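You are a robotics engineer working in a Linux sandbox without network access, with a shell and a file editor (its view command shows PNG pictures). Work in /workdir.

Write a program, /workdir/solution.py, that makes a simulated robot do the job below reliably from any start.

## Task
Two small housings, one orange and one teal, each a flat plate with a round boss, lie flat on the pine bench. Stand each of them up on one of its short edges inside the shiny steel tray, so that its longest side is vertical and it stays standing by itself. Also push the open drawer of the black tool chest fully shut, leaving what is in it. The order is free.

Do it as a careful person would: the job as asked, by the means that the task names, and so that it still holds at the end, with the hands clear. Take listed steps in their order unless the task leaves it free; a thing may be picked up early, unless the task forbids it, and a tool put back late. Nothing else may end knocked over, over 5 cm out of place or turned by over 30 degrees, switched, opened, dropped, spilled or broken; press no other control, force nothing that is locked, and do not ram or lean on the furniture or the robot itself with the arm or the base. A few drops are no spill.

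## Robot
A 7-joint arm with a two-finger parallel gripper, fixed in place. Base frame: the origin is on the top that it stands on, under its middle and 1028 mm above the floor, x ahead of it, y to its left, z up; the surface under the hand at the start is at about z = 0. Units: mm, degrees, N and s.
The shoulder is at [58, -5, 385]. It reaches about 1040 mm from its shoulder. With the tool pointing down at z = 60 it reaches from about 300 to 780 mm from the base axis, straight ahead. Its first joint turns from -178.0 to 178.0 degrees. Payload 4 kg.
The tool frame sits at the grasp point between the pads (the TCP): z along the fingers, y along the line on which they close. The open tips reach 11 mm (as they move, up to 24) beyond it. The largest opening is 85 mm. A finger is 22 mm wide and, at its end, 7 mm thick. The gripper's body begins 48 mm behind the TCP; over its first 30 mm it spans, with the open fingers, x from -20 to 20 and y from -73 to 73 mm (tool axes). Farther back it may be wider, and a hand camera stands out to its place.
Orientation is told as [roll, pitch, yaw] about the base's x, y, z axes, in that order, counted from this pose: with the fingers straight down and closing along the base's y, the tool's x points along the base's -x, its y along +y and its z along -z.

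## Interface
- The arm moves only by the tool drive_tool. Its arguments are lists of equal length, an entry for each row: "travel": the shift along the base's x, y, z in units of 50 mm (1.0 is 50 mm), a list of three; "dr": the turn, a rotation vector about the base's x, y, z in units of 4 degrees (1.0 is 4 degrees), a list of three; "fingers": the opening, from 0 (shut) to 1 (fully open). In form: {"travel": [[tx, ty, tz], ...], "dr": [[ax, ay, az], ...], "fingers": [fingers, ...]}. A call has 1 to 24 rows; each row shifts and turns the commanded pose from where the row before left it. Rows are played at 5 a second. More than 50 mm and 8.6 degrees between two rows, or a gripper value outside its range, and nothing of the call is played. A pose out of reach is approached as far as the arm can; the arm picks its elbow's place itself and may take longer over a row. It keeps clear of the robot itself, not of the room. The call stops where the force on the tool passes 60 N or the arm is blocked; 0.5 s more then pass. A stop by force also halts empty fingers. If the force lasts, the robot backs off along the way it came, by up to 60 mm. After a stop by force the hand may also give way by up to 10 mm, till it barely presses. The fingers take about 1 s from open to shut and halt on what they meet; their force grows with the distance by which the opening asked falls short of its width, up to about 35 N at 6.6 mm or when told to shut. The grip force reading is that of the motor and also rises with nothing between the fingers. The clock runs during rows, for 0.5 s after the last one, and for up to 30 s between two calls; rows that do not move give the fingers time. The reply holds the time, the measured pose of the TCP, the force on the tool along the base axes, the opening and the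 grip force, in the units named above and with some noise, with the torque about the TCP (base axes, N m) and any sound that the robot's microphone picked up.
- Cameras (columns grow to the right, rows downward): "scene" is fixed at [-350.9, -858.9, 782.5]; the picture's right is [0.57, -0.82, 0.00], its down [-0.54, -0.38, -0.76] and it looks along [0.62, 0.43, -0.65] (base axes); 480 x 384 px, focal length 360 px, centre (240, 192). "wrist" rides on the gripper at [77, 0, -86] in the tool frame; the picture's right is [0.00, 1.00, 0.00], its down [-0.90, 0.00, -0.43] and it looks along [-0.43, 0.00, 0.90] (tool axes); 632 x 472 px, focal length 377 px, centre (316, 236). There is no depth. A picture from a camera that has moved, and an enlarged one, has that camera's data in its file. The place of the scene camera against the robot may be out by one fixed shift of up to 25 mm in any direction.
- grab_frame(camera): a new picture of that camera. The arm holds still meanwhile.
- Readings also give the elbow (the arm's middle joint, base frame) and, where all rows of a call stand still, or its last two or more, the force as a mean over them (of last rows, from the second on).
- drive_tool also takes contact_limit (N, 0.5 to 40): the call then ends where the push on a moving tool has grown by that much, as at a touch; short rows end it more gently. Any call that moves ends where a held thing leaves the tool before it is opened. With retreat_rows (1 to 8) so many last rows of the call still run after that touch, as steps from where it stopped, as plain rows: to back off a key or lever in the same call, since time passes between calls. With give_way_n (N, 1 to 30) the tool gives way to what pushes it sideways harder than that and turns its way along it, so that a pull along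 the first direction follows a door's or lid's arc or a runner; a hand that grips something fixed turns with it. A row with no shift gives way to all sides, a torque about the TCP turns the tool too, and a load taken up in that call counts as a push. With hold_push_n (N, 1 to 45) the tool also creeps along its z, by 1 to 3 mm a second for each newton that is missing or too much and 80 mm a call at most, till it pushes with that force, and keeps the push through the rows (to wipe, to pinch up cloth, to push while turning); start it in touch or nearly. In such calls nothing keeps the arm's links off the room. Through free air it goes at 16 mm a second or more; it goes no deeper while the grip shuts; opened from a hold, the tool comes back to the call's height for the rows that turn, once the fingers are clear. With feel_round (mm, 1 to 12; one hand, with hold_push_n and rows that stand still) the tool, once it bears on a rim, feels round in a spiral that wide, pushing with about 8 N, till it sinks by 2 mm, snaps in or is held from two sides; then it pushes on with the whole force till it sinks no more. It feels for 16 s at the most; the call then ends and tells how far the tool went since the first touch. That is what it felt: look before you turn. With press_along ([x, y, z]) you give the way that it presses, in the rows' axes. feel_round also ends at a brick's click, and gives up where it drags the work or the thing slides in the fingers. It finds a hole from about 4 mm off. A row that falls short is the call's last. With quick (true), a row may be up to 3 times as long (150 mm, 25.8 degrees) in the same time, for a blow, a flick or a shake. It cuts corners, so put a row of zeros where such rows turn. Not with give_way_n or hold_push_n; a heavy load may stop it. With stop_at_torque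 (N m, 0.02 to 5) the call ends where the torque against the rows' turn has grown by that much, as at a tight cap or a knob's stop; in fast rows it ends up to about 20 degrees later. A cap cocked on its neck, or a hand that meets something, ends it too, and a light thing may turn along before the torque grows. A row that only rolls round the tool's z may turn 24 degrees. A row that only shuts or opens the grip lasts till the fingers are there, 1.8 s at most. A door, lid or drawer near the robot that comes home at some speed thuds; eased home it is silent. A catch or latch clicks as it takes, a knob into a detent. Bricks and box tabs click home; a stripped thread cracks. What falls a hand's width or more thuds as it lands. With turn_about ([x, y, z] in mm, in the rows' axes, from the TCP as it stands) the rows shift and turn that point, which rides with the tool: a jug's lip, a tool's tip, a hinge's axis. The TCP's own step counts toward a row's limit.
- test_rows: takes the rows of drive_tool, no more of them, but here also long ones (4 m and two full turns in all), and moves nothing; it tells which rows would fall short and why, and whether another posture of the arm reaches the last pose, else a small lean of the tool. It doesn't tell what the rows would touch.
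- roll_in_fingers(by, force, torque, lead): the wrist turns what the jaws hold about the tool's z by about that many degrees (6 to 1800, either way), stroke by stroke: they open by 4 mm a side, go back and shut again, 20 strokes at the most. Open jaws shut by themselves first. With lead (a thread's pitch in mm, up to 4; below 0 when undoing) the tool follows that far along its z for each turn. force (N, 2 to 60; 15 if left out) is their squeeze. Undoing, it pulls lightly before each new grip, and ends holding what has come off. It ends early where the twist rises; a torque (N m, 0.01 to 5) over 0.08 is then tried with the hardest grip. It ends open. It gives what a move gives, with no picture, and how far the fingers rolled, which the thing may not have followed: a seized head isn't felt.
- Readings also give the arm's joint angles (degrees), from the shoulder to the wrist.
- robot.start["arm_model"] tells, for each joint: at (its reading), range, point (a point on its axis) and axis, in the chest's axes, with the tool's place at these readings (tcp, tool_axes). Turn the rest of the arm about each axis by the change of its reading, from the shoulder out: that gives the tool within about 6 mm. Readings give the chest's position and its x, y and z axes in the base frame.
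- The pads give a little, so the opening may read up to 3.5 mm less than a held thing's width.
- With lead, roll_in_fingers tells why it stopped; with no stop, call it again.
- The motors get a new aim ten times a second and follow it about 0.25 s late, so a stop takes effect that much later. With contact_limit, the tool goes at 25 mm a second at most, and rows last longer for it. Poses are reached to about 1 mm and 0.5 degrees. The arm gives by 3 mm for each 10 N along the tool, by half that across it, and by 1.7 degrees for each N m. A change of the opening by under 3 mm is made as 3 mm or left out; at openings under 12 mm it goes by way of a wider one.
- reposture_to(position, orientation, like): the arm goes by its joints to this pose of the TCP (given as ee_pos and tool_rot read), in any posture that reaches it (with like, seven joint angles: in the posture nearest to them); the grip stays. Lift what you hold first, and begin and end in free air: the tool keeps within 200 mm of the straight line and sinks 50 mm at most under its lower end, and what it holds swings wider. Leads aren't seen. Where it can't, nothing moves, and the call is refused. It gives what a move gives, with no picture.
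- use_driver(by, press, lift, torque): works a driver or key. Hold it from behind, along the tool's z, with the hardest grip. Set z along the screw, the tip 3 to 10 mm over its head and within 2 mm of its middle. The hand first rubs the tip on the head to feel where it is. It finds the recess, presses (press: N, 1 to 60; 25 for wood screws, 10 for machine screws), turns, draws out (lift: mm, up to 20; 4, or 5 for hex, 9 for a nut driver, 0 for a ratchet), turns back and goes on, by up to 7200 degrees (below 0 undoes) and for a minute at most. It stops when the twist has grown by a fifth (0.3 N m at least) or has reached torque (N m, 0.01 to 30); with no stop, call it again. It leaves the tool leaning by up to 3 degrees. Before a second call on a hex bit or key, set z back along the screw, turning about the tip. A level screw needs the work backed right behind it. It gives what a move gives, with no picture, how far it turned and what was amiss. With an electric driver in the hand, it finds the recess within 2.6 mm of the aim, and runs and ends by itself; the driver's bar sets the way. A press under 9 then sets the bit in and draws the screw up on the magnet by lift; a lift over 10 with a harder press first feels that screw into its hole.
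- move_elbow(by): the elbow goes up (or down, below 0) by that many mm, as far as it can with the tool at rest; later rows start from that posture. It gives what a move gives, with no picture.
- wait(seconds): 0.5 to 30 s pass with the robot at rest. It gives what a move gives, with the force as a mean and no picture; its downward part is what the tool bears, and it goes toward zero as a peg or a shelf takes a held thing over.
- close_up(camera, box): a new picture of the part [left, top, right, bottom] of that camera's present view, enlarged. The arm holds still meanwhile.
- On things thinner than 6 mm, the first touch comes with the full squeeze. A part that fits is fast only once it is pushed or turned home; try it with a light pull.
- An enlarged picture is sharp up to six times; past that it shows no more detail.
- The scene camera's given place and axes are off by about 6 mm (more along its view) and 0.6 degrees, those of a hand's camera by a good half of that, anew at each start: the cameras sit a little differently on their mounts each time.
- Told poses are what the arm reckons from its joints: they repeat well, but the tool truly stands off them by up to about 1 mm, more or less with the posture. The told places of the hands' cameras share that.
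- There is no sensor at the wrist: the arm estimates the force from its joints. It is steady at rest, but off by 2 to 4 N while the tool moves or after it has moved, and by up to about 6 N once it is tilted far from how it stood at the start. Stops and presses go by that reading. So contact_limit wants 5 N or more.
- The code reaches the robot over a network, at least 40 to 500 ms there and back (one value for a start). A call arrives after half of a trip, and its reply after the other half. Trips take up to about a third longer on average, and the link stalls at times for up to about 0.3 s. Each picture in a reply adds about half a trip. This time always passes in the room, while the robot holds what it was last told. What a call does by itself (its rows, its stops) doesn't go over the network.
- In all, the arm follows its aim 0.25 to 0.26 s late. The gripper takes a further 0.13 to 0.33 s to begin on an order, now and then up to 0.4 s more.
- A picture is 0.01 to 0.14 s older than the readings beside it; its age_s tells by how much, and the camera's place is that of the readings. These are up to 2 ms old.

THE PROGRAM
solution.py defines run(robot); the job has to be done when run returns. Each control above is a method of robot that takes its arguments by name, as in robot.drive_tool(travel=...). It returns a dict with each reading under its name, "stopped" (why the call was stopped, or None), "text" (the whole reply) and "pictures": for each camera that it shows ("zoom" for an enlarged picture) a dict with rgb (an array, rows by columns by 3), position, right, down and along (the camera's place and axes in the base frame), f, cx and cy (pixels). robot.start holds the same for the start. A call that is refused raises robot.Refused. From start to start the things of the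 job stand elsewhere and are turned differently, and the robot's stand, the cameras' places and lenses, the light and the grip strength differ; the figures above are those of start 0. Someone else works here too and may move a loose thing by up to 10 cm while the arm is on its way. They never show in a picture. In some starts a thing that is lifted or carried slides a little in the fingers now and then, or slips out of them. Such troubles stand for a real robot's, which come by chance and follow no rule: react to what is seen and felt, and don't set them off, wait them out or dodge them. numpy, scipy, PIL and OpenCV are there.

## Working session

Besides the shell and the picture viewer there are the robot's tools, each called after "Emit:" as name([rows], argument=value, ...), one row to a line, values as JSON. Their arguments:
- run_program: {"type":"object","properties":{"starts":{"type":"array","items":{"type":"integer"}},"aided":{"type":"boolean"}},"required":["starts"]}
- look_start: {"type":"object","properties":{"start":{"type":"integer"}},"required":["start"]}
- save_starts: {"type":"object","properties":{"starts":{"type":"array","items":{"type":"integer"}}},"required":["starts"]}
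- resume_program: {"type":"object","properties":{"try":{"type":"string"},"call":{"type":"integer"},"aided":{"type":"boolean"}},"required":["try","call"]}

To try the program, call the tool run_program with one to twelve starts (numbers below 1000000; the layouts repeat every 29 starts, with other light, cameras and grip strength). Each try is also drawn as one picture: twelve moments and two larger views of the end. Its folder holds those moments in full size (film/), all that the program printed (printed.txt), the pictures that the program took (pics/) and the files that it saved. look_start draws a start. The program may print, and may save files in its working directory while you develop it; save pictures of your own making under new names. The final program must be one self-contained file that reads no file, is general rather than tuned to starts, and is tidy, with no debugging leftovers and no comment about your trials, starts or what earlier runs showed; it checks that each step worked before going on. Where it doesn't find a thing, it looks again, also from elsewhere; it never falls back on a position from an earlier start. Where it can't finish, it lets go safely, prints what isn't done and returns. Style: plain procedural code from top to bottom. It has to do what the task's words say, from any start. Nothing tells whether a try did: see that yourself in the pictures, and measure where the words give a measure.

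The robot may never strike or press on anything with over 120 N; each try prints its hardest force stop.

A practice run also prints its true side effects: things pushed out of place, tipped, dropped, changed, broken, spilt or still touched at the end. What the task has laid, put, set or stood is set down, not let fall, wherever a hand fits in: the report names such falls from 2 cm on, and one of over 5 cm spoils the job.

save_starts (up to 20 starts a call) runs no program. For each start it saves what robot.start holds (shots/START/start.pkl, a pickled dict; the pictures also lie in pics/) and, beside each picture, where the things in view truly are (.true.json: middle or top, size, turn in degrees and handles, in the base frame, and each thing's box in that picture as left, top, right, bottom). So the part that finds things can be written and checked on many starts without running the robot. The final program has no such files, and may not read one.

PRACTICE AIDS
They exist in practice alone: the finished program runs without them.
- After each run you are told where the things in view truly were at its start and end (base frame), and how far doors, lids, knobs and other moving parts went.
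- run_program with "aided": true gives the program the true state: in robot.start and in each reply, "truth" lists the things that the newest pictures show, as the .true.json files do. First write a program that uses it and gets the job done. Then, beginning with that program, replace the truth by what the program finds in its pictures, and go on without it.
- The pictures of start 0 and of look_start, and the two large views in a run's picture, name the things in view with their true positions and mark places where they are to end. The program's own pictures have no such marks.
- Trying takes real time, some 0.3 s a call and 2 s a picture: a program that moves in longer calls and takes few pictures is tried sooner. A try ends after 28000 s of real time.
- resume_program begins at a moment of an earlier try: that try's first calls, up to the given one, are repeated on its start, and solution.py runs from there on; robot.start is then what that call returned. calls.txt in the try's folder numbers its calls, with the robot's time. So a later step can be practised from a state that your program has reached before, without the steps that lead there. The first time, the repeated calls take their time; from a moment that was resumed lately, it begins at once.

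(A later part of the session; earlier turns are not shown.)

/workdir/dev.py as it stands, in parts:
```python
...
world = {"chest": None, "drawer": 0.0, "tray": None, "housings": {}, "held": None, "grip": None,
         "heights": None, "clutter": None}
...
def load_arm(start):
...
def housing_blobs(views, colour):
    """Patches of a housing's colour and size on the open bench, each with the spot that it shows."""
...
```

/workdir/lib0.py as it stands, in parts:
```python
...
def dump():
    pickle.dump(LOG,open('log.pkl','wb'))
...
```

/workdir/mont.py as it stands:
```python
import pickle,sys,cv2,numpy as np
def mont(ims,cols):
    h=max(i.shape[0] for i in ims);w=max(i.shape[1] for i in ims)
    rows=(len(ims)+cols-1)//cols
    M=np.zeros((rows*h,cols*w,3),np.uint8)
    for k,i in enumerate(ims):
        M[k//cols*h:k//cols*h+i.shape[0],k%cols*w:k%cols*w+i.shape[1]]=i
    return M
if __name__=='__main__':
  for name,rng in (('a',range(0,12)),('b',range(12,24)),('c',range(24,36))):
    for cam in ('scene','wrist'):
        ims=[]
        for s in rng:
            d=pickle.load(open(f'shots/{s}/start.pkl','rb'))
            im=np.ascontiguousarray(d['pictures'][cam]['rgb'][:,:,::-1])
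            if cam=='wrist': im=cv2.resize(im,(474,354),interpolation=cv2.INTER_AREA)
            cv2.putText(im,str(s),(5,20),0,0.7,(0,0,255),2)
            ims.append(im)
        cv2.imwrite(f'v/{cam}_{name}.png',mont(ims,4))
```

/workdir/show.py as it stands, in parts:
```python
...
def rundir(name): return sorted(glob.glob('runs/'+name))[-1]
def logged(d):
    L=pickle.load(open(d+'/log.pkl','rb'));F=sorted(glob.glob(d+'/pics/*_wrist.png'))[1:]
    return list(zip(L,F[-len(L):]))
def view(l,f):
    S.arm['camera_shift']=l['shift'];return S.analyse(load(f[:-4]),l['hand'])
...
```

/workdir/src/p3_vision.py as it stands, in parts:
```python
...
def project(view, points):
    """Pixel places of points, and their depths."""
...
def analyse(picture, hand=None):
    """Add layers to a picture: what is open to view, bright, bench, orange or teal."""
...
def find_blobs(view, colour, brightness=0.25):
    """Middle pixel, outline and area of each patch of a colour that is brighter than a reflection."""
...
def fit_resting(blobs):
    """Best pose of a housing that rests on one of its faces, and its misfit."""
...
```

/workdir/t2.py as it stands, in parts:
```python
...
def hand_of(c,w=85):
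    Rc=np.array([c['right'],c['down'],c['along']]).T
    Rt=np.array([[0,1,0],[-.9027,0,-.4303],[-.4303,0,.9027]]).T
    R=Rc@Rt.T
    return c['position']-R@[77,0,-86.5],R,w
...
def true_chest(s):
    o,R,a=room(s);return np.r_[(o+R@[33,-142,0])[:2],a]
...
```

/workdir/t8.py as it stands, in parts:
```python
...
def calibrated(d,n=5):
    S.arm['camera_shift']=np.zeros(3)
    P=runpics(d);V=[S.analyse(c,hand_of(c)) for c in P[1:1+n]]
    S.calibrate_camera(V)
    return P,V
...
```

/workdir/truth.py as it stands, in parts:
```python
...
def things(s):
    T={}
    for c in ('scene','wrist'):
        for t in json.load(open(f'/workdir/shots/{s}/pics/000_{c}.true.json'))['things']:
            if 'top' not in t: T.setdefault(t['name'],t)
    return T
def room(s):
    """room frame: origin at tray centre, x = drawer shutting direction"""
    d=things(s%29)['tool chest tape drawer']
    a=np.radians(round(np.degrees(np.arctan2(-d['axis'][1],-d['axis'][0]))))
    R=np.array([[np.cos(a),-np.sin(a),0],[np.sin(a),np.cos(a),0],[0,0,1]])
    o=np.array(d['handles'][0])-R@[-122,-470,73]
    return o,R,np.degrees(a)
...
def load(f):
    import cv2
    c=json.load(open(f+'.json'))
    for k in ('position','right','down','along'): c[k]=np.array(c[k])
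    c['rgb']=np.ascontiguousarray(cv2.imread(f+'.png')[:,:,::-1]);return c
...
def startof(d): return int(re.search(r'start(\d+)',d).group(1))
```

```bash
cd /workdir && python3 - <<'E'
import pickle,numpy as np
np.set_printoptions(suppress=True,precision=1,linewidth=200)
L=pickle.load(open('runs/011_start16/log.pkl','rb'))
for l in L:
    T=[t for t in (l['truth'] or []) if t['name'].startswith('orange printed') and 'top' not in t]
    print(round(l['t']),l['hand'][0],l['hand'][2],[(t['centre'],t['yaw'],t['tilt']) for t in T])
E
```

```text
11 [ 180.6 -385.3  459.8] 85.1 [([605.0, 188.0, 10.0], 114.0, 0)]
14 [ 381.1 -239.5  459.8] 85.1 [([605.0, 188.0, 10.0], 114.0, 0)]
17 [457.5  -3.7 459.9] 85.1 [([605.0, 188.0, 10.0], 114.0, 0)]
20 [380.5 230.8 460.1] 85.1 [([605.0, 188.0, 10.0], 114.0, 0)]
23 [180.5 375.9 459.8] 85.1 [([605.0, 188.0, 10.0], 114.0, 0)]
39 [ 500.8 -431.   261.6] 85.1 [([605.0, 188.0, 10.0], 114.0, 0)]
41 [ 408.5 -337.9  262.8] 85.1 [([605.0, 188.0, 10.0], 114.0, 0)]
74 [ 544.2 -376.1  262. ] 85.1 [([605.0, 188.0, 10.0], 114.0, 0)]
76 [ 452.3 -283.1  262.7] 85.1 [([605.0, 188.0, 10.0], 114.0, 0)]
86 [515.8  88.8 203.5] 85.1 [([605.0, 188.0, 10.0], 114.0, 0)]
88 [471.  210.5 203.1] 85.1 [([605.0, 188.0, 10.0], 114.0, 0)]
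99 [606.9 188.5 100.1] 85.1 [([605.0, 188.0, 10.0], 114.0, 0)]
130 [506.   63.7 228.1] 85.1 [([702.0, 173.0, 10.0], 113.0, 0)]
132 [392.2  -1.6 227.6] 85.1 [([702.0, 173.0, 10.0], 113.0, 0)]
140 [612.   70.3 203.1] 85.1 [([702.0, 173.0, 10.0], 113.0, 0)]
142 [567.1 192.2 202.2] 85.1 [([702.0, 173.0, 10.0], 113.0, 0)]
157 [691.  169.1 100.7] 85.1 [([702.0, 173.0, 10.0], 113.0, 0)]
172 [691.7 168.5 100.4] 49.9 [([703.0, 173.0, 86.0], 112.0, 0)]
183 [ 392.9 -274.3  100. ] 0.0 [([589.0, 76.0, 10.0], 153.0, 0)]
183 [ 392.9 -274.3  100. ] 0.0 [([589.0, 76.0, 10.0], 153.0, 0)]
197 [391.   -1.7 227.8] 85.1 [([589.0, 76.0, 10.0], 153.0, 0)]
199 [503.4  63.8 227. ] 85.1 [([589.0, 76.0, 10.0], 153.0, 0)]
202 [550.3 160.3 227.4] 85.1 [([589.0, 76.0, 10.0], 153.0, 0)]
204 [504.5  37.7 227.6] 85.1 [([589.0, 76.0, 10.0], 153.0, 0)]
214 [590.9  76.4  98.3] 85.1 [([589.0, 76.0, 10.0], 153.0, 0)]
228 [589.6  76.4  98.6] 49.9 [([589.0, 76.0, 85.0], 154.0, 0)]
239 [ 446.3 -303.7   98.1] 0.0 [([429.0, -148.0, 10.0], 119.0, 0)]
239 [ 446.3 -303.7   98.1] 0.0 [([429.0, -148.0, 10.0], 119.0, 0)]
248 [506.1  63.6 228.3] 85.1 [([429.0, -148.0, 10.0], 119.0, 0)]
250 [392.3  -1.8 228. ] 85.1 [([429.0, -148.0, 10.0], 119.0, 0)]
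254 [353.6 -94.6 227.8] 85.1 [([429.0, -148.0, 10.0], 119.0, 0)]
256 [481.2 -72.1 226.6] 85.1 [([429.0, -148.0, 10.0], 119.0, 0)]
268 [ 416.4 -154.2  100. ] 85.1 [([429.0, -148.0, 10.0], 119.0, 0)]
283 [ 417.  -153.3  100.8] 49.9 [([429.0, -147.0, 85.0], 119.0, 0)]
286 [ 393.8 -274.9  100.3] 49.9 [([407.0, -273.0, 85.0], 98.0, 0)]
308 [390.8  -3.8 228.2] 84.7 [([407.0, -273.0, 10.0], 98.0, 0)]
310 [502.5  61.3 227.3] 84.7 [([407.0, -273.0, 10.0], 98.0, 0)]
321 [ 320.6 -236.1  227.3] 84.7 [([407.0, -273.0, 10.0], 98.0, 0)]
323 [ 365.3 -358.2  226.8] 84.7 [([407.0, -273.0, 10.0], 98.0, 0)]
339 [ 405.9 -250.9   99.3] 84.7 [([407.0, -273.0, 10.0], 98.0, 0)]
354 [ 404.5 -251.6  100.2] 5.3 []
363 [391.   -0.5 228. ] 85.1 []
365 [503.5  64.6 226.7] 85.1 []
371 [ 436.1 -227.4  227.5] 85.1 []
373 [ 323.8 -161.5  227.1] 85.1 []
384 [ 355.8 -270.9   98.6] 85.1 []
399 [ 356.7 -270.8  100.3] 40.0 [([346.0, -253.0, 85.0], -59.0, 180)]
418 [503.8  -3.4 124.7] 0.0 [([547.0, -207.0, 10.0], -85.0, 0)]
418 [503.8  -3.4 124.7] 0.0 [([547.0, -207.0, 10.0], -85.0, 0)]
429 [390.4  -2.  227.8] 85.1 [([547.0, -207.0, 10.0], -85.0, 0)]
431 [502.9  63.3 227.3] 85.1 [([547.0, -207.0, 10.0], -85.0, 0)]
```

```bash
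cd /workdir && python3 show.py full 011_start2 18,21,85,87,95,191
```

```text
(no output)
```

View /workdir/v/a.png

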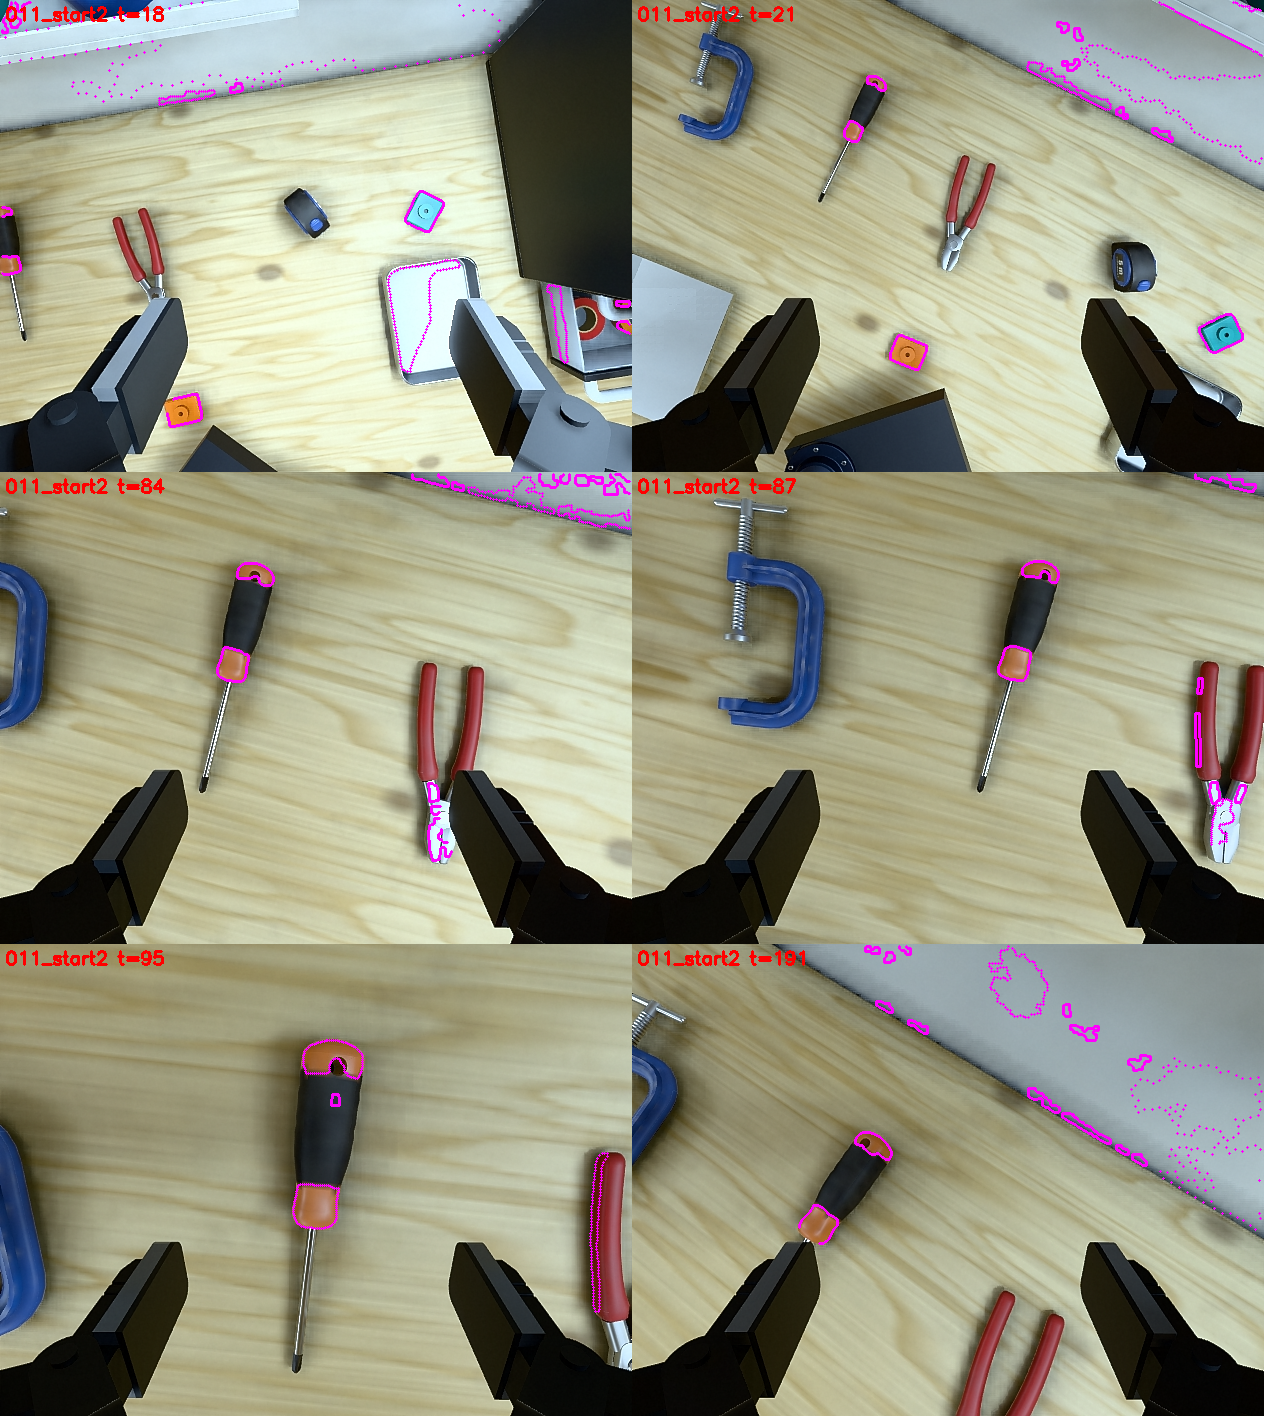

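```bash
cd /workdir && cat t2.py t8.py t14.py; ls runs/006_start0 runs/008_start31 runs/007_start16 runs/009_start17; ls runs/008_start31/pics | head -30; ls shots | wc -l; nproc
```

```text
from truth import *
import dev as S, cv2, time
from mont import mont
def hand_of(c,w=85):
    Rc=np.array([c['right'],c['down'],c['along']]).T
    Rt=np.array([[0,1,0],[-.9027,0,-.4303],[-.4303,0,.9027]]).T
    R=Rc@Rt.T
    return c['position']-R@[77,0,-86.5],R,w
def views_of(d):
    return [S.analyse(c,hand_of(c)) for c in runpics(d)]
def true_chest(s):
    o,R,a=room(s);return np.r_[(o+R@[33,-142,0])[:2],a]
def err(f,t,mod=360):
    d=S.to_frame(t,[f[0],f[1],0]);return np.round([d[0],d[1],(f[2]-t[2]+mod/2)%mod-mod/2],1)
if __name__=='__main__':
  ims=[]
  for d in sorted(glob.glob('runs/006*')+glob.glob('runs/008*')):
    s=startof(d);V=views_of(d);sc=S.analyse(runpics(d,'scene')[0]);o,R,a=room(s)
    t=time.time();S.world['chest']=None
    c=S.find_chest(V+[sc]);t1=time.time()-t
    if c is None: print(s,'no chest');continue
    S.world['chest'],S.world['drawer']=c
    t=time.time();tr=S.find_tray(V)
    print(s,err(c[0],true_chest(s)),c[1],tr is not None and (err(tr,np.r_[o[:2],a],180),round(S.fit_tray(V,tr)[1],2)),round(t1,1),round(time.time()-t,1))
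    ims.append(cv2.cvtColor((S.wood_plan(V+[sc],S.PLAN_AXIS,5.)[::-1,::-1]*127+128).astype(np.uint8),cv2.COLOR_GRAY2BGR)[:300])
  cv2.imwrite('v/a.png',mont(ims[:12],4))
from t2 import *
np.set_printoptions(suppress=True,linewidth=200)
def calibrated(d,n=5):
    S.arm['camera_shift']=np.zeros(3)
    P=runpics(d);V=[S.analyse(c,hand_of(c)) for c in P[1:1+n]]
    S.calibrate_camera(V)
    return P,V
if __name__=='__main__':
  A=[]
  for d in sorted(glob.glob('runs/006*')+glob.glob('runs/008*')+glob.glob('runs/009*')):
    s=startof(d);t=time.time();P,V0=calibrated(d);t=time.time()-t;T=things(s%29)
    V1=[S.analyse(c,hand_of(c)) for c in P[1:6]];out=[]
    for V in (V0,V1):
        E=[]
        for v in V:
            tt=T.get('orange printed housing')
            for b in S.find_blobs(v,'orange'):
                if tt and b['whole'] and np.linalg.norm((S.cast(v,b['middle'],12)-tt['centre'])[:2])<20:
                    p,m=S.fit_pose([b],(np.r_[tt['centre'][:2],7.],S.turn('z',tt['yaw'])),[30,30,.01],[.01,.01,40]);E.append(((p[0]-tt['centre'])*[1,1,0]@np.array([v['right'],v['down']]).T))
        out.append(np.round(np.mean(E,0),1) if E else None)
    print(s,np.round(S.arm['camera_shift'],1),*out,round(t,1));A.append(S.arm['camera_shift'])
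  print(np.mean(A,0),np.std(A,0))
  A=[]
  for s in range(40):
    S.arm['camera_shift']=np.zeros(3);c=load(f'shots/{s}/pics/000_wrist');S.calibrate_camera([S.analyse(c,hand_of(c))]);A.append(S.arm['camera_shift'])
  print(np.mean(A,0),np.median(A,0),np.std(A,0))
from show import *
import sys
np.set_printoptions(suppress=True,linewidth=200)
S.load_arm(pickle.load(open('shots/0/start.pkl','rb')))
def classes(blobs):
    out=[]
    for rest,height in ((np.eye(3),6),(S.turn("x",180),14),(S.turn("x",90),20),(S.turn("y",90),25)):
        height+=S.floor_height(S.cast(blobs[0]["view"],blobs[0]["middle"],height))
        middle=np.mean([S.cast(b["view"],b["middle"],height) for b in blobs],0)
        poses=[(middle,S.turn("z",y)@rest) for y in range(0,360 if height>19 else 180,15)]
        poses.sort(key=lambda pose:sum(np.abs(S.outline_misfit(b,pose)).mean() for b in blobs))
        out.append(min(S.fit_pose(blobs,p,[30,30,.1],[.01,.01,40])[1] for p in poses[:2]))
    return np.round(out,2)
if __name__=='__main__':
 for name in sys.argv[1:]:
    P=logged(rundir(name))[:40]
    for k,(l,f) in enumerate(P):
        S.world.update(l['world']);col=l['world']['held']
        if col and l['world']['grip'] is not None:
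            v=view(l,f);tcp,tool,w=l['hand'];g=l['world']['grip'];e=(tcp+tool@g[0],tool@g[1])
            bl=[b for b in S.find_blobs(v,col) if np.linalg.norm(b['middle']-S.project(v,e[0])[0])<110]
            if bl:
                p,m=S.fit_pose([max(bl,key=lambda b:b['area'])],e,[6,3,6],[.5,8,.5],tool)
                print(name,round(l['t']),col,'hand',np.round((p[0]-e[0])@tool,1),np.round(S.Rotation.from_matrix(p[1]@e[1].T).as_rotvec(degrees=True)@tool,1)[1],round(m,2))
        elif k>8 and 1<l['t']-P[k-1][0]['t']<2.5:
            V=[view(*P[k-1]),view(l,f)]
            for t in l['truth']:
                if 'housing' in t['name']:
                    col=t['name'].split()[0];bl=[b for b in S.housing_blobs(V,col) if np.linalg.norm((b['spot']-t['centre'])[:2])<35]
                    if bl: print(name,round(l['t']),col,'tilt',t['tilt'],len(bl),classes(bl))
runs/006_start0:
calls.txt
film
film.png
log.pkl
pics
printed.txt
solution.py

runs/007_start16:
calls.txt
film
film.png
pics
printed.txt
solution.py

runs/008_start31:
calls.txt
film
film.png
pics
printed.txt
solution.py

runs/009_start17:
calls.txt
film
film.png
pics
printed.txt
solution.py
000_scene.json
000_scene.png
000_wrist.json
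000_wrist.png
006_wrist.json
006_wrist.png
008_wrist.json
008_wrist.png
010_wrist.json
010_wrist.png
013_wrist.json
013_wrist.png
015_wrist.json
015_wrist.png
40
2
```

```bash
cd /workdir && cat truth.py | head -40; cat > t16.py <<'E'
from show import *
from t8 import calibrated
np.set_printoptions(suppress=True,linewidth=200)
S.load_arm(pickle.load(open('shots/0/start.pkl','rb')))
def sets():
    for d in sorted(glob.glob('runs/006*')+glob.glob('runs/008*')):
        s=startof(d);P,_=calibrated(d);T=things(s%29);o,R,a=room(s)
        S.world.update(chest=true_chest(s),drawer=120.,tray=np.r_[o[:2],a])
        yield d,0,[S.analyse(c,hand_of(c)) for c in P[1:6]],{c:T.get(c+' printed housing') for c in S.COLOURS}
    for d in sorted(glob.glob('runs/01*')):
        if not os.path.exists(d+'/log.pkl'): continue
        P=logged(d);
        if not P[0][0]['truth']: continue
        def tr(ls):
            T={}
            for l in ls:
                for t in l['truth'] or []:
                    if 'printed housing' in t['name'] and 'top' not in t and 'goal' not in t['name']: T[t['name'].split()[0]]=t
            return T
        S.world.update(P[6][0]['world']);sh=P[6][0]['shift']
        yield d,0,[view(dict(l,shift=sh),f) for l,f in P[:5]],tr([l for l,f in P[:5]])
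        for k,(l,f) in enumerate(P):
            if k>8 and 1<l['t']-P[k-1][0]['t']<2.5 and not l['world']['held'] and l['hand'][0][2]<250:
                S.world.update(l['world']);yield d,round(l['t']),[view(*P[k-1]),view(l,f)],tr([P[k-1][0],l])
def sil(v,pose):
    m=np.zeros(v['open'].shape,np.uint8)
    for part in S.HOUSING_SHAPE:
        px=S.project(v,pose[0]+part@pose[1].T)[0];cv2.fillConvexPoly(m,cv2.convexHull((px*8).astype(np.int32)),1,shift=3)
    return (m>0)&(v['open']>.5)
if __name__=='__main__':
  rows=[]
  for d,t,V,T in sets():
    for col in S.COLOURS:
        blobs=sorted(S.housing_blobs(V,col),key=lambda b:-b['area']*(1+b['whole']))
        while blobs:
            near=[np.linalg.norm(b['spot']-blobs[0]['spot'])<35 for b in blobs];G=[b for b,n in zip(blobs,near) if n][:3];blobs=[b for b,n in zip(blobs,near) if not n]
            pose,m=S.fit_resting(G)
            if m>2.5 and not (T.get(col) and np.linalg.norm((pose[0]-T[col]['centre'])[:2])<25): continue
            true=bool(T.get(col)) and np.linalg.norm((pose[0]-T[col]['centre'])[:2])<25
            cov=[];ch=[];tot=np.zeros(2)
            for v in V:
                k=sil(v,pose)
                if k.sum()<30: continue
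                r,g,b=v['rgb'][k&v[col]].astype(float).T if (k&v[col]).any() else (np.ones(1),)*3
                tot+=[(k&v[col]).sum(),k.sum()]
                if (k&v[col]).any(): ch.append(np.percentile((g-r if col=='teal' else r-g)/(np.maximum(r,g)+30),90))
            kind=["stand","edge","flat"][int(np.abs(pose[1][2]).argmax())]+("D" if pose[1][2,2]<-.9 else "")
            rows.append((true,col,d[5:],t,kind,T[col]['tilt'] if true else -1,len(G),sum(b['whole'] for b in G),round(m,2),round(tot[0]/max(tot[1],1),2),round(max(ch,default=0),2)))
  pickle.dump(rows,open('v/rows.pkl','wb'))
E
time python3 t16.py; python3 - <<'E'
import pickle,numpy as np
R=pickle.load(open('/workdir/v/rows.pkl','rb'))
for col in ('orange','teal'):
  for tr in (True,False):
    X=[r for r in R if r[0]==tr and r[1]==col];A=np.array([r[-3:] for r in X])
    print(col,tr,len(X));print(np.round(np.percentile(A,[0,5,25,50,75,95,100],axis=0).T,2))
    if tr:
        for r in X:
            if r[-3]>1.0 or r[-2]<.8 or r[-1]<.2 or (r[4]=='flat')!=(r[5]==0): print('   ',r[2:])
E
```

```text
import json,pickle,numpy as np
def things(s):
    T={}
    for c in ('scene','wrist'):
        for t in json.load(open(f'/workdir/shots/{s}/pics/000_{c}.true.json'))['things']:
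            if 'top' not in t: T.setdefault(t['name'],t)
    return T
def room(s):
    """room frame: origin at tray centre, x = drawer shutting direction"""
    d=things(s%29)['tool chest tape drawer']
    a=np.radians(round(np.degrees(np.arctan2(-d['axis'][1],-d['axis'][0]))))
    R=np.array([[np.cos(a),-np.sin(a),0],[np.sin(a),np.cos(a),0],[0,0,1]])
    o=np.array(d['handles'][0])-R@[-122,-470,73]
    return o,R,np.degrees(a)
def ray(c,u,v):
    d=c['along']+(u-c['cx'])/c['f']*c['right']+(v-c['cy'])/c['f']*c['down']
    return d/np.linalg.norm(d)
def tri(obs):
    A=np.zeros((3,3));b=np.zeros(3)
    for c,u,v in obs:
        d=ray(c,u,v);M=np.eye(3)-np.outer(d,d);A+=M;b+=M@c['position']
    return np.linalg.solve(A,b)
def load(f):
    import cv2
    c=json.load(open(f+'.json'))
    for k in ('position','right','down','along'): c[k]=np.array(c[k])
    c['rgb']=np.ascontiguousarray(cv2.imread(f+'.png')[:,:,::-1]);return c
def toroom(c,s):
    o,R,a=room(s);c=dict(c);c['position']=R.T@(c['position']-o)
    for k in ('right','down','along'): c[k]=R.T@c[k]
    return c
def onplane(c,u,v,ax,val):
    d=ray(c,u,v);return np.round(c['position']+d*(val-c['position'][ax])/d[ax],1)
import glob,os,re
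def runpics(d,kind='wrist'):
    return [load(f[:-4]) for f in sorted(glob.glob(f'{d}/pics/*_{kind}.png'))]
def startof(d): return int(re.search(r'start(\d+)',d).group(1))
orange True 52
[[0.18 0.21 0.3  0.42 0.62 0.96 1.12]
 [0.84 0.84 0.91 0.95 0.97 0.99 0.99]
 [0.33 0.35 0.38 0.4  0.41 0.43 0.44]]
    ('008_start60', 0, 'flatD', 0, 2, np.int64(1), np.float64(0.49), np.float64(0.99), np.float64(0.43))
    ('008_start65', 0, 'flat', 0, 2, np.int64(2), np.float64(1.01), np.float64(0.91), np.float64(0.39))
    ('008_start80', 0, 'flatD', 0, 2, np.int64(1), np.float64(0.73), np.float64(0.93), np.float64(0.43))
    ('011_start2', 0, 'flat', 0, 2, np.int64(1), np.float64(1.12), np.float64(0.87), np.float64(0.37))
    ('011_start26', 0, 'flatD', 0, 3, np.int64(3), np.float64(1.05), np.float64(0.91), np.float64(0.41))
orange False 55
[[0.26 0.96 1.17 1.35 1.56 1.85 2.43]
 [0.17 0.29 0.4  0.54 0.57 0.69 0.99]
 [0.31 0.31 0.36 0.37 0.39 0.49 0.63]]
teal True 50
[[0.28 0.3  0.42 0.54 0.78 1.34 1.6 ]
 [0.8  0.85 0.89 0.92 0.94 0.97 0.98]
 [0.49 0.55 0.61 0.64 0.7  0.74 0.75]]
    ('006_start31', 0, 'flat', 0, 3, np.int64(3), np.float64(1.09), np.float64(0.88), np.float64(0.56))
    ('008_start60', 0, 'flatD', 0, 3, np.int64(3), np.float64(1.09), np.float64(0.86), np.float64(0.54))
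    ('008_start80', 0, 'flatD', 0, 3, np.int64(2), np.float64(1.6), np.float64(0.85), np.float64(0.6))
    ('011_start16', 0, 'flat', 0, 2, np.int64(2), np.float64(1.55), np.float64(0.85), np.float64(0.49))
    ('011_start16', 323, 'edge', 0, 1, np.int64(0), np.float64(0.49), np.float64(0.91), np.float64(0.66))
    ('011_start2', 0, 'flat', 0, 3, np.int64(3), np.float64(1.54), np.float64(0.9), np.float64(0.67))
    ('011_start26', 0, 'flatD', 0, 2, np.int64(1), np.float64(0.65), np.float64(0.92), np.float64(0.61))
teal False 23
[[0.73 1.01 1.32 1.65 1.76 2.27 2.39]
 [0.15 0.16 0.21 0.32 0.5  0.74 0.89]
 [0.09 0.09 0.09 0.1  0.12 0.2  0.63]]
real	0m55.139s
user	0m54.730s
sys	0m0.267s
```

```bash
cd /workdir && python3 - <<'E'
import pickle,numpy as np
R=pickle.load(open('/workdir/v/rows.pkl','rb'))
for r in R:
    if not r[0] and r[-2]>.62: print(r[1:7],*[float(x) for x in r[7:]])
print([ (r[2],r[3],r[4],float(r[-3]),float(r[-2])) for r in R if r[0] and r[5]!=0])
E
```

```text
('orange', '008_start31', 0, 'stand', -1, 2) 1.0 1.13 0.63 0.38
('orange', '008_start60', 0, 'stand', -1, 2) 1.0 0.96 0.67 0.4
('orange', '010_start17', 0, 'stand', -1, 2) 0.0 1.48 0.75 0.4
('orange', '011_start16', 365, 'flatD', -1, 1) 1.0 0.26 0.99 0.42
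('teal', '011_start16', 365, 'flat', -1, 2) 1.0 0.73 0.89 0.63
('orange', '011_start16', 373, 'flatD', -1, 2) 2.0 0.42 0.98 0.37
('teal', '011_start2', 0, 'edge', -1, 1) 0.0 1.65 0.75 0.09
('teal', '011_start2', 256, 'edge', -1, 1) 0.0 2.19 0.64 0.09
[('010_start1', 143, 'stand', 0.48, 0.84), ('010_start1', 214, 'stand', 0.49, 0.84), ('010_start1', 214, 'stand', 0.46, 0.9), ('010_start17', 136, 'stand', 0.57, 0.85), ('010_start17', 144, 'stand', 0.45, 0.86), ('010_start17', 151, 'stand', 0.55, 0.85), ('011_start26', 196, 'stand', 0.44, 0.9), ('011_start26', 266, 'stand', 0.4, 0.91), ('011_start26', 266, 'stand', 0.46, 0.96), ('011_start4', 204, 'stand', 0.48, 0.85), ('011_start4', 284, 'stand', 0.52, 0.84), ('011_start4', 284, 'stand', 0.41, 0.96)]
```

```bash
cd /workdir && cat > t17.py <<'E'
from t16 import *
rows=[];ims=[]
def crop(v,c):
    px=np.clip(S.project(v,c)[0].astype(int),[40,40],[592,432]);o=px-40
    return cv2.resize(np.ascontiguousarray(v['rgb'][o[1]:o[1]+80,o[0]:o[0]+80,::-1]),None,fx=2,fy=2,interpolation=cv2.INTER_CUBIC)
for d,t,V,T in sets():
    tt=T.get('teal')
    if not tt: continue
    for v in V:
        B=[b for b in S.housing_blobs([v],'teal') if np.linalg.norm((b['spot']-tt['centre'])[:2])<35 and b['whole']]
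        if not B: continue
        pose,m=S.fit_resting(B[:1]);k=cv2.erode(sil(v,pose).astype(np.uint8),np.ones((5,5)))>0
        r,g,b=cv2.split(cv2.GaussianBlur(v["rgb"].astype(np.float32),(0,0),.8));ch=(g-r)/(np.maximum(np.maximum(r,g),b)+30)
        if k.sum()<20: continue
        far=(cv2.dilate(k.astype(np.uint8),np.ones((25,25)))==0)&(v['open']>.5)&(np.abs(g-b)<.6*(g-r))&(v['bright']>.25)
        rows.append((np.round(np.percentile(ch[k],[5,25,50,90]),2),round(float(np.percentile(ch[far],90)),2) if far.sum()>200 else 0,int(far.sum()),d[5:],t,round(m,2),crop(v,tt['centre'])))
rows.sort(key=lambda r:r[0][1])
for r in rows[:16]: print(*r[:-1])
print(len(rows));print(sorted([(r[2],r[1],r[3]) for r in rows])[-12:])
cv2.imwrite('v/a.png',mont([r[-1] for r in rows[:16]],8))
E
python3 t17.py
```

```text
[0.1  0.22 0.23 0.33] 0 56 010_start1 214 0.55
[0.22 0.23 0.24 0.26] 0.01 4204 006_start31 0 0.6
[0.24 0.25 0.27 0.3 ] 0.01 620 008_start31 0 0.65
[0.12 0.25 0.27 0.37] 0.02 15568 011_start4 284 0.41
[0.24 0.26 0.28 0.31] 0.17 12887 008_start31 0 0.36
[0.27 0.28 0.29 0.32] 0.02 2821 008_start60 0 0.78
[0.27 0.28 0.29 0.31] 0.04 4813 008_start80 0 1.41
[0.28 0.3  0.31 0.34] 0.65 1127 008_start60 0 0.81
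[0.28 0.3  0.31 0.34] 0.35 6646 008_start60 0 0.81
[0.28 0.3  0.31 0.34] 0.65 1147 008_start60 0 0.83
[0.28 0.3  0.32 0.36] 0.02 254 008_start63 0 0.59
[0.28 0.3  0.31 0.41] 0.09 26739 011_start2 256 0.31
[0.32 0.33 0.34 0.44] 0.11 26374 011_start2 182 0.25
[0.32 0.34 0.35 0.39] 0 37 006_start25 0 0.58
[0.32 0.34 0.36 0.44] 0.11 27100 011_start2 302 0.24
[0.33 0.35 0.37 0.46] 0.06 26277 011_start2 122 0.25
82
[(26739, 0.09, '011_start2'), (27100, 0.11, '011_start2'), (29558, 0.1, '011_start2'), (29583, 0.08, '011_start2'), (29657, 0.09, '011_start2'), (29788, 0.1, '011_start2'), (29848, 0.1, '011_start2'), (31546, 0.09, '011_start2'), (37092, 0.09, '011_start2'), (39845, 0.12, '011_start2'), (50060, 0.1, '011_start2'), (65732, 0.09, '011_start2')]
```

View /workdir/v/a.png

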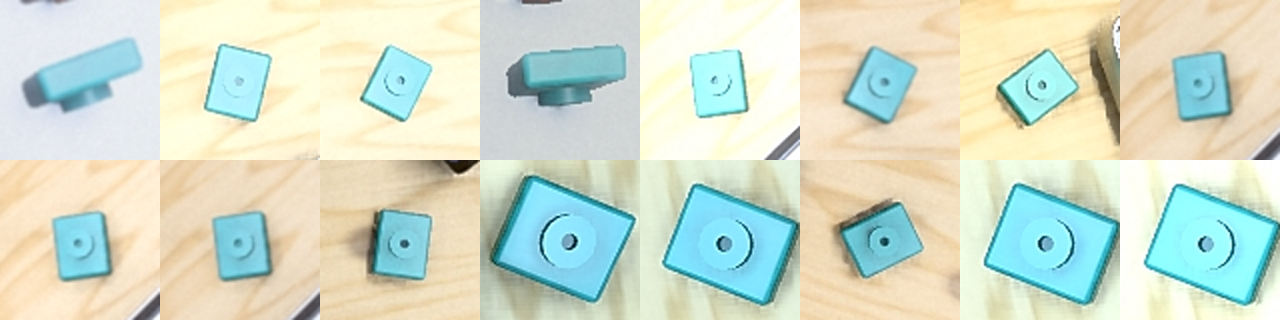

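```bash
cd /workdir && cat > t18.py <<'E'
from t16 import *
rows=[]
def feats(v):
    r,g,b=cv2.split(cv2.GaussianBlur(v["rgb"].astype(np.float32),(0,0),.8));val=np.maximum(np.maximum(r,g),np.maximum(b,1))
    warmth=((r+g)/2-b)/val;red=(r-g)/val;woody=(warmth>.1)&(np.abs(red-.08)<.12)&(val>90)
    ch=(g-r)/(val+30);grey=(v['open']>.5)&(np.abs(warmth)<.3)&(warmth<0.03)&(v['bright']>.25)&(ch<.2)
    return round(float(np.median(red[woody])),3),round(float(np.median(warmth[woody])),2),round(float(np.median(val[woody]))),round(float(np.percentile(ch[grey],90)),2) if grey.sum()>1500 else None,ch
for s in range(40):
    c=load(f'shots/{s}/pics/000_wrist');v=S.analyse(c,hand_of(c));f=feats(v);k=(f[4]>.17)&(v['teal'])&(v['open']>.5);k=cv2.erode(k.astype(np.uint8),np.ones((7,7)))>0
    rows.append((*f[:4],round(float(np.percentile(f[4][k],20)),2) if k.sum()>100 else None,s))
for d,t,V,T in sets():
    if t==0:
        for v in V[2:4]:
            f=feats(v);k=(f[4]>.17)&(v['teal'])&(v['open']>.5);k=cv2.erode(k.astype(np.uint8),np.ones((7,7)))>0
            rows.append((*f[:4],round(float(np.percentile(f[4][k],20)),2) if k.sum()>100 else None,d[9:]))
rows.sort(key=lambda r:r[0])
print(*rows,sep=' ')
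E
python3 t18.py
```

```text
(-0.019, 0.14, 210, 0.12, 0.29, 2) (-0.015, 0.15, 220, 0.15, 0.38, 'start2') (-0.013, 0.15, 221, 0.12, 0.36, 'start2') (0.004, 0.17, 255, 0.08, 0.26, 'start31') (0.029, 0.19, 226, 0.09, 0.42, 'start72') (0.029, 0.19, 232, 0.09, 0.42, 'start72') (0.037, 0.2, 245, 0.03, 0.52, 'start80') (0.038, 0.14, 219, 0.09, 0.61, 23) (0.041, 0.16, 245, 0.09, None, 12) (0.042, 0.18, 255, 0.05, 0.35, 31) (0.044, 0.15, 252, 0.08, 0.61, 'start83') (0.049, 0.2, 241, 0.05, 0.3, 34) (0.05, 0.18, 245, 0.03, None, 0) (0.05, 0.17, 210, 0.04, 0.3, 11) (0.059, 0.18, 235, 0.03, 0.56, 'start83') (0.06, 0.17, 254, 0.04, 0.3, 'start65') (0.063, 0.23, 254, 0.04, None, 5) (0.063, 0.16, 242, 0.02, None, 17) (0.065, 0.22, 199, 0.07, 0.59, 'start58') (0.066, 0.19, 254, 0.02, 0.25, 'start31') (0.068, 0.22, 237, 0.06, None, 36) (0.069, 0.19, 218, 0.05, None, 35) (0.069, 0.18, 203, 0.04, 0.55, 'start17') (0.07, 0.18, 204, 0.05, None, 33) (0.07, 0.22, 230, 0.03, 0.51, 'start80') (0.071, 0.2, 230, 0.06, None, 30) (0.072, 0.2, 121, 0.04, None, 'start7') (0.074, 0.16, 238, 0.01, None, 10) (0.075, 0.22, 254, 0.05, None, 7) (0.078, 0.2, 220, 0.04, 0.39, 8) (0.078, 0.22, 239, 0.04, 0.54, 14) (0.078, 0.2, 250, 0.06, 0.45, 27) (0.078, 0.19, 213, 0.03, 0.4, 38) (0.078, 0.2, 253, 0.05, 0.23, 'start31') (0.078, 0.18, 249, 0.04, None, 'start26') (0.079, 0.2, 224, 0.02, None, 22) (0.079, 0.23, 196, 0.03, None, 'start0') (0.079, 0.25, 148, 0.03, None, 'start58') (0.08, 0.22, 244, 0.06, 0.62, 15) (0.08, 0.21, 232, 0.06, 0.25, 18) (0.08, 0.18, 238, -0.0, None, 'start65') (0.081, 0.19, 162, 0.03, None, 'start17') (0.082, 0.19, 239, 0.05, None, 19) (0.083, 0.24, 213, 0.06, 0.63, 'start4') (0.083, 0.23, 204, 0.05, 0.64, 'start4') (0.083, 0.23, 204, 0.05, 0.59, 'start4') (0.084, 0.24, 211, 0.05, None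, 4) (0.084, 0.24, 186, 0.04, None, 'start0') (0.084, 0.2, 237, 0.05, 0.53, 'start63') (0.084, 0.19, 223, 0.07, None, 'start26') (0.084, 0.24, 213, 0.06, 0.63, 'start4') (0.085, 0.19, 236, 0.03, None, 1) (0.086, 0.24, 249, 0.05, None, 21) (0.086, 0.19, 231, 0.05, 0.58, 26) (0.087, 0.19, 237, 0.06, 0.34, 6) (0.087, 0.2, 233, 0.04, 0.58, 'start1') (0.089, 0.19, 242, 0.05, 0.38, 37) (0.089, 0.24, 224, 0.04, None, 'start7') (0.089, 0.21, 215, 0.03, 0.3, 'start63') (0.09, 0.19, 240, 0.04, None, 25) (0.093, 0.2, 253, 0.04, 0.39, 20) (0.093, 0.23, 255, 0.02, 0.58, 24) (0.094, 0.21, 209, 0.03, 0.47, 'start1') (0.095, 0.21, 248, 0.06, None, 'start25') (0.095, 0.21, 250, 0.01, None, 'start25') (0.097, 0.22, 227, 0.02, 0.47, 'start31') (0.098, 0.23, 193, 0.02, None, 29) (0.102, 0.22, 193, 0.03, 0.51, 39) (0.105, 0.23, 214, 0.03, 0.65, 13) (0.106, 0.25, 173, 0.03, None, 'start75') (0.107, 0.22, 154, 0.02, None, 32) (0.108, 0.24, 196, 0.02, None, 'start82') (0.109, 0.27, 227, 0.02, None, 28) (0.109, 0.21, 230, 0.06, 0.3, 'start60') (0.109, 0.21, 244, 0.06, 0.3, 'start60') (0.114, 0.27, 220, 0.02, 0.41, 16) (0.115, 0.26, 212, 0.01, None, 9) (0.117, 0.27, 208, 0.02, 0.4, 'start16') (0.118, 0.27, 163, 0.01, None, 'start75') (0.118, 0.27, 235, 0.03, 0.46, 'start16') (0.122, 0.26, 180, 0.01, None, 'start82') (0.13, 0.22, 247, -0.02, None, 3)
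```

```bash
cd /workdir && python3 - <<'E'
from show import *
ims=[]
for name in ('011_start16','011_start26','011_start4','010_start1'):
    P=logged(rundir(name));last=-9
    for l,f in P:
        if l['world']['held'] and l['hand'][2]>10 and l['t']-last>1.5:
            last=l['t'];v=view(l,f);im=np.ascontiguousarray(v['rgb'][:,:,::-1]);col=l['world']['held']
            for b in S.find_blobs(v,col,0.):
                for p in b['outline']: cv2.circle(im,tuple(int(x) for x in p),2,(255,0,255),-1)
            im=cv2.resize(im[150:472,136:496],None,fx=.7,fy=.7,interpolation=cv2.INTER_AREA);cv2.putText(im,f"{name[4:]} {l['t']:.0f}",(5,15),0,.5,(0,0,255),1);ims.append(im)
print(len(ims));cv2.imwrite('v/a.png',mont(ims[:25],5))
E
```

```text
24
```

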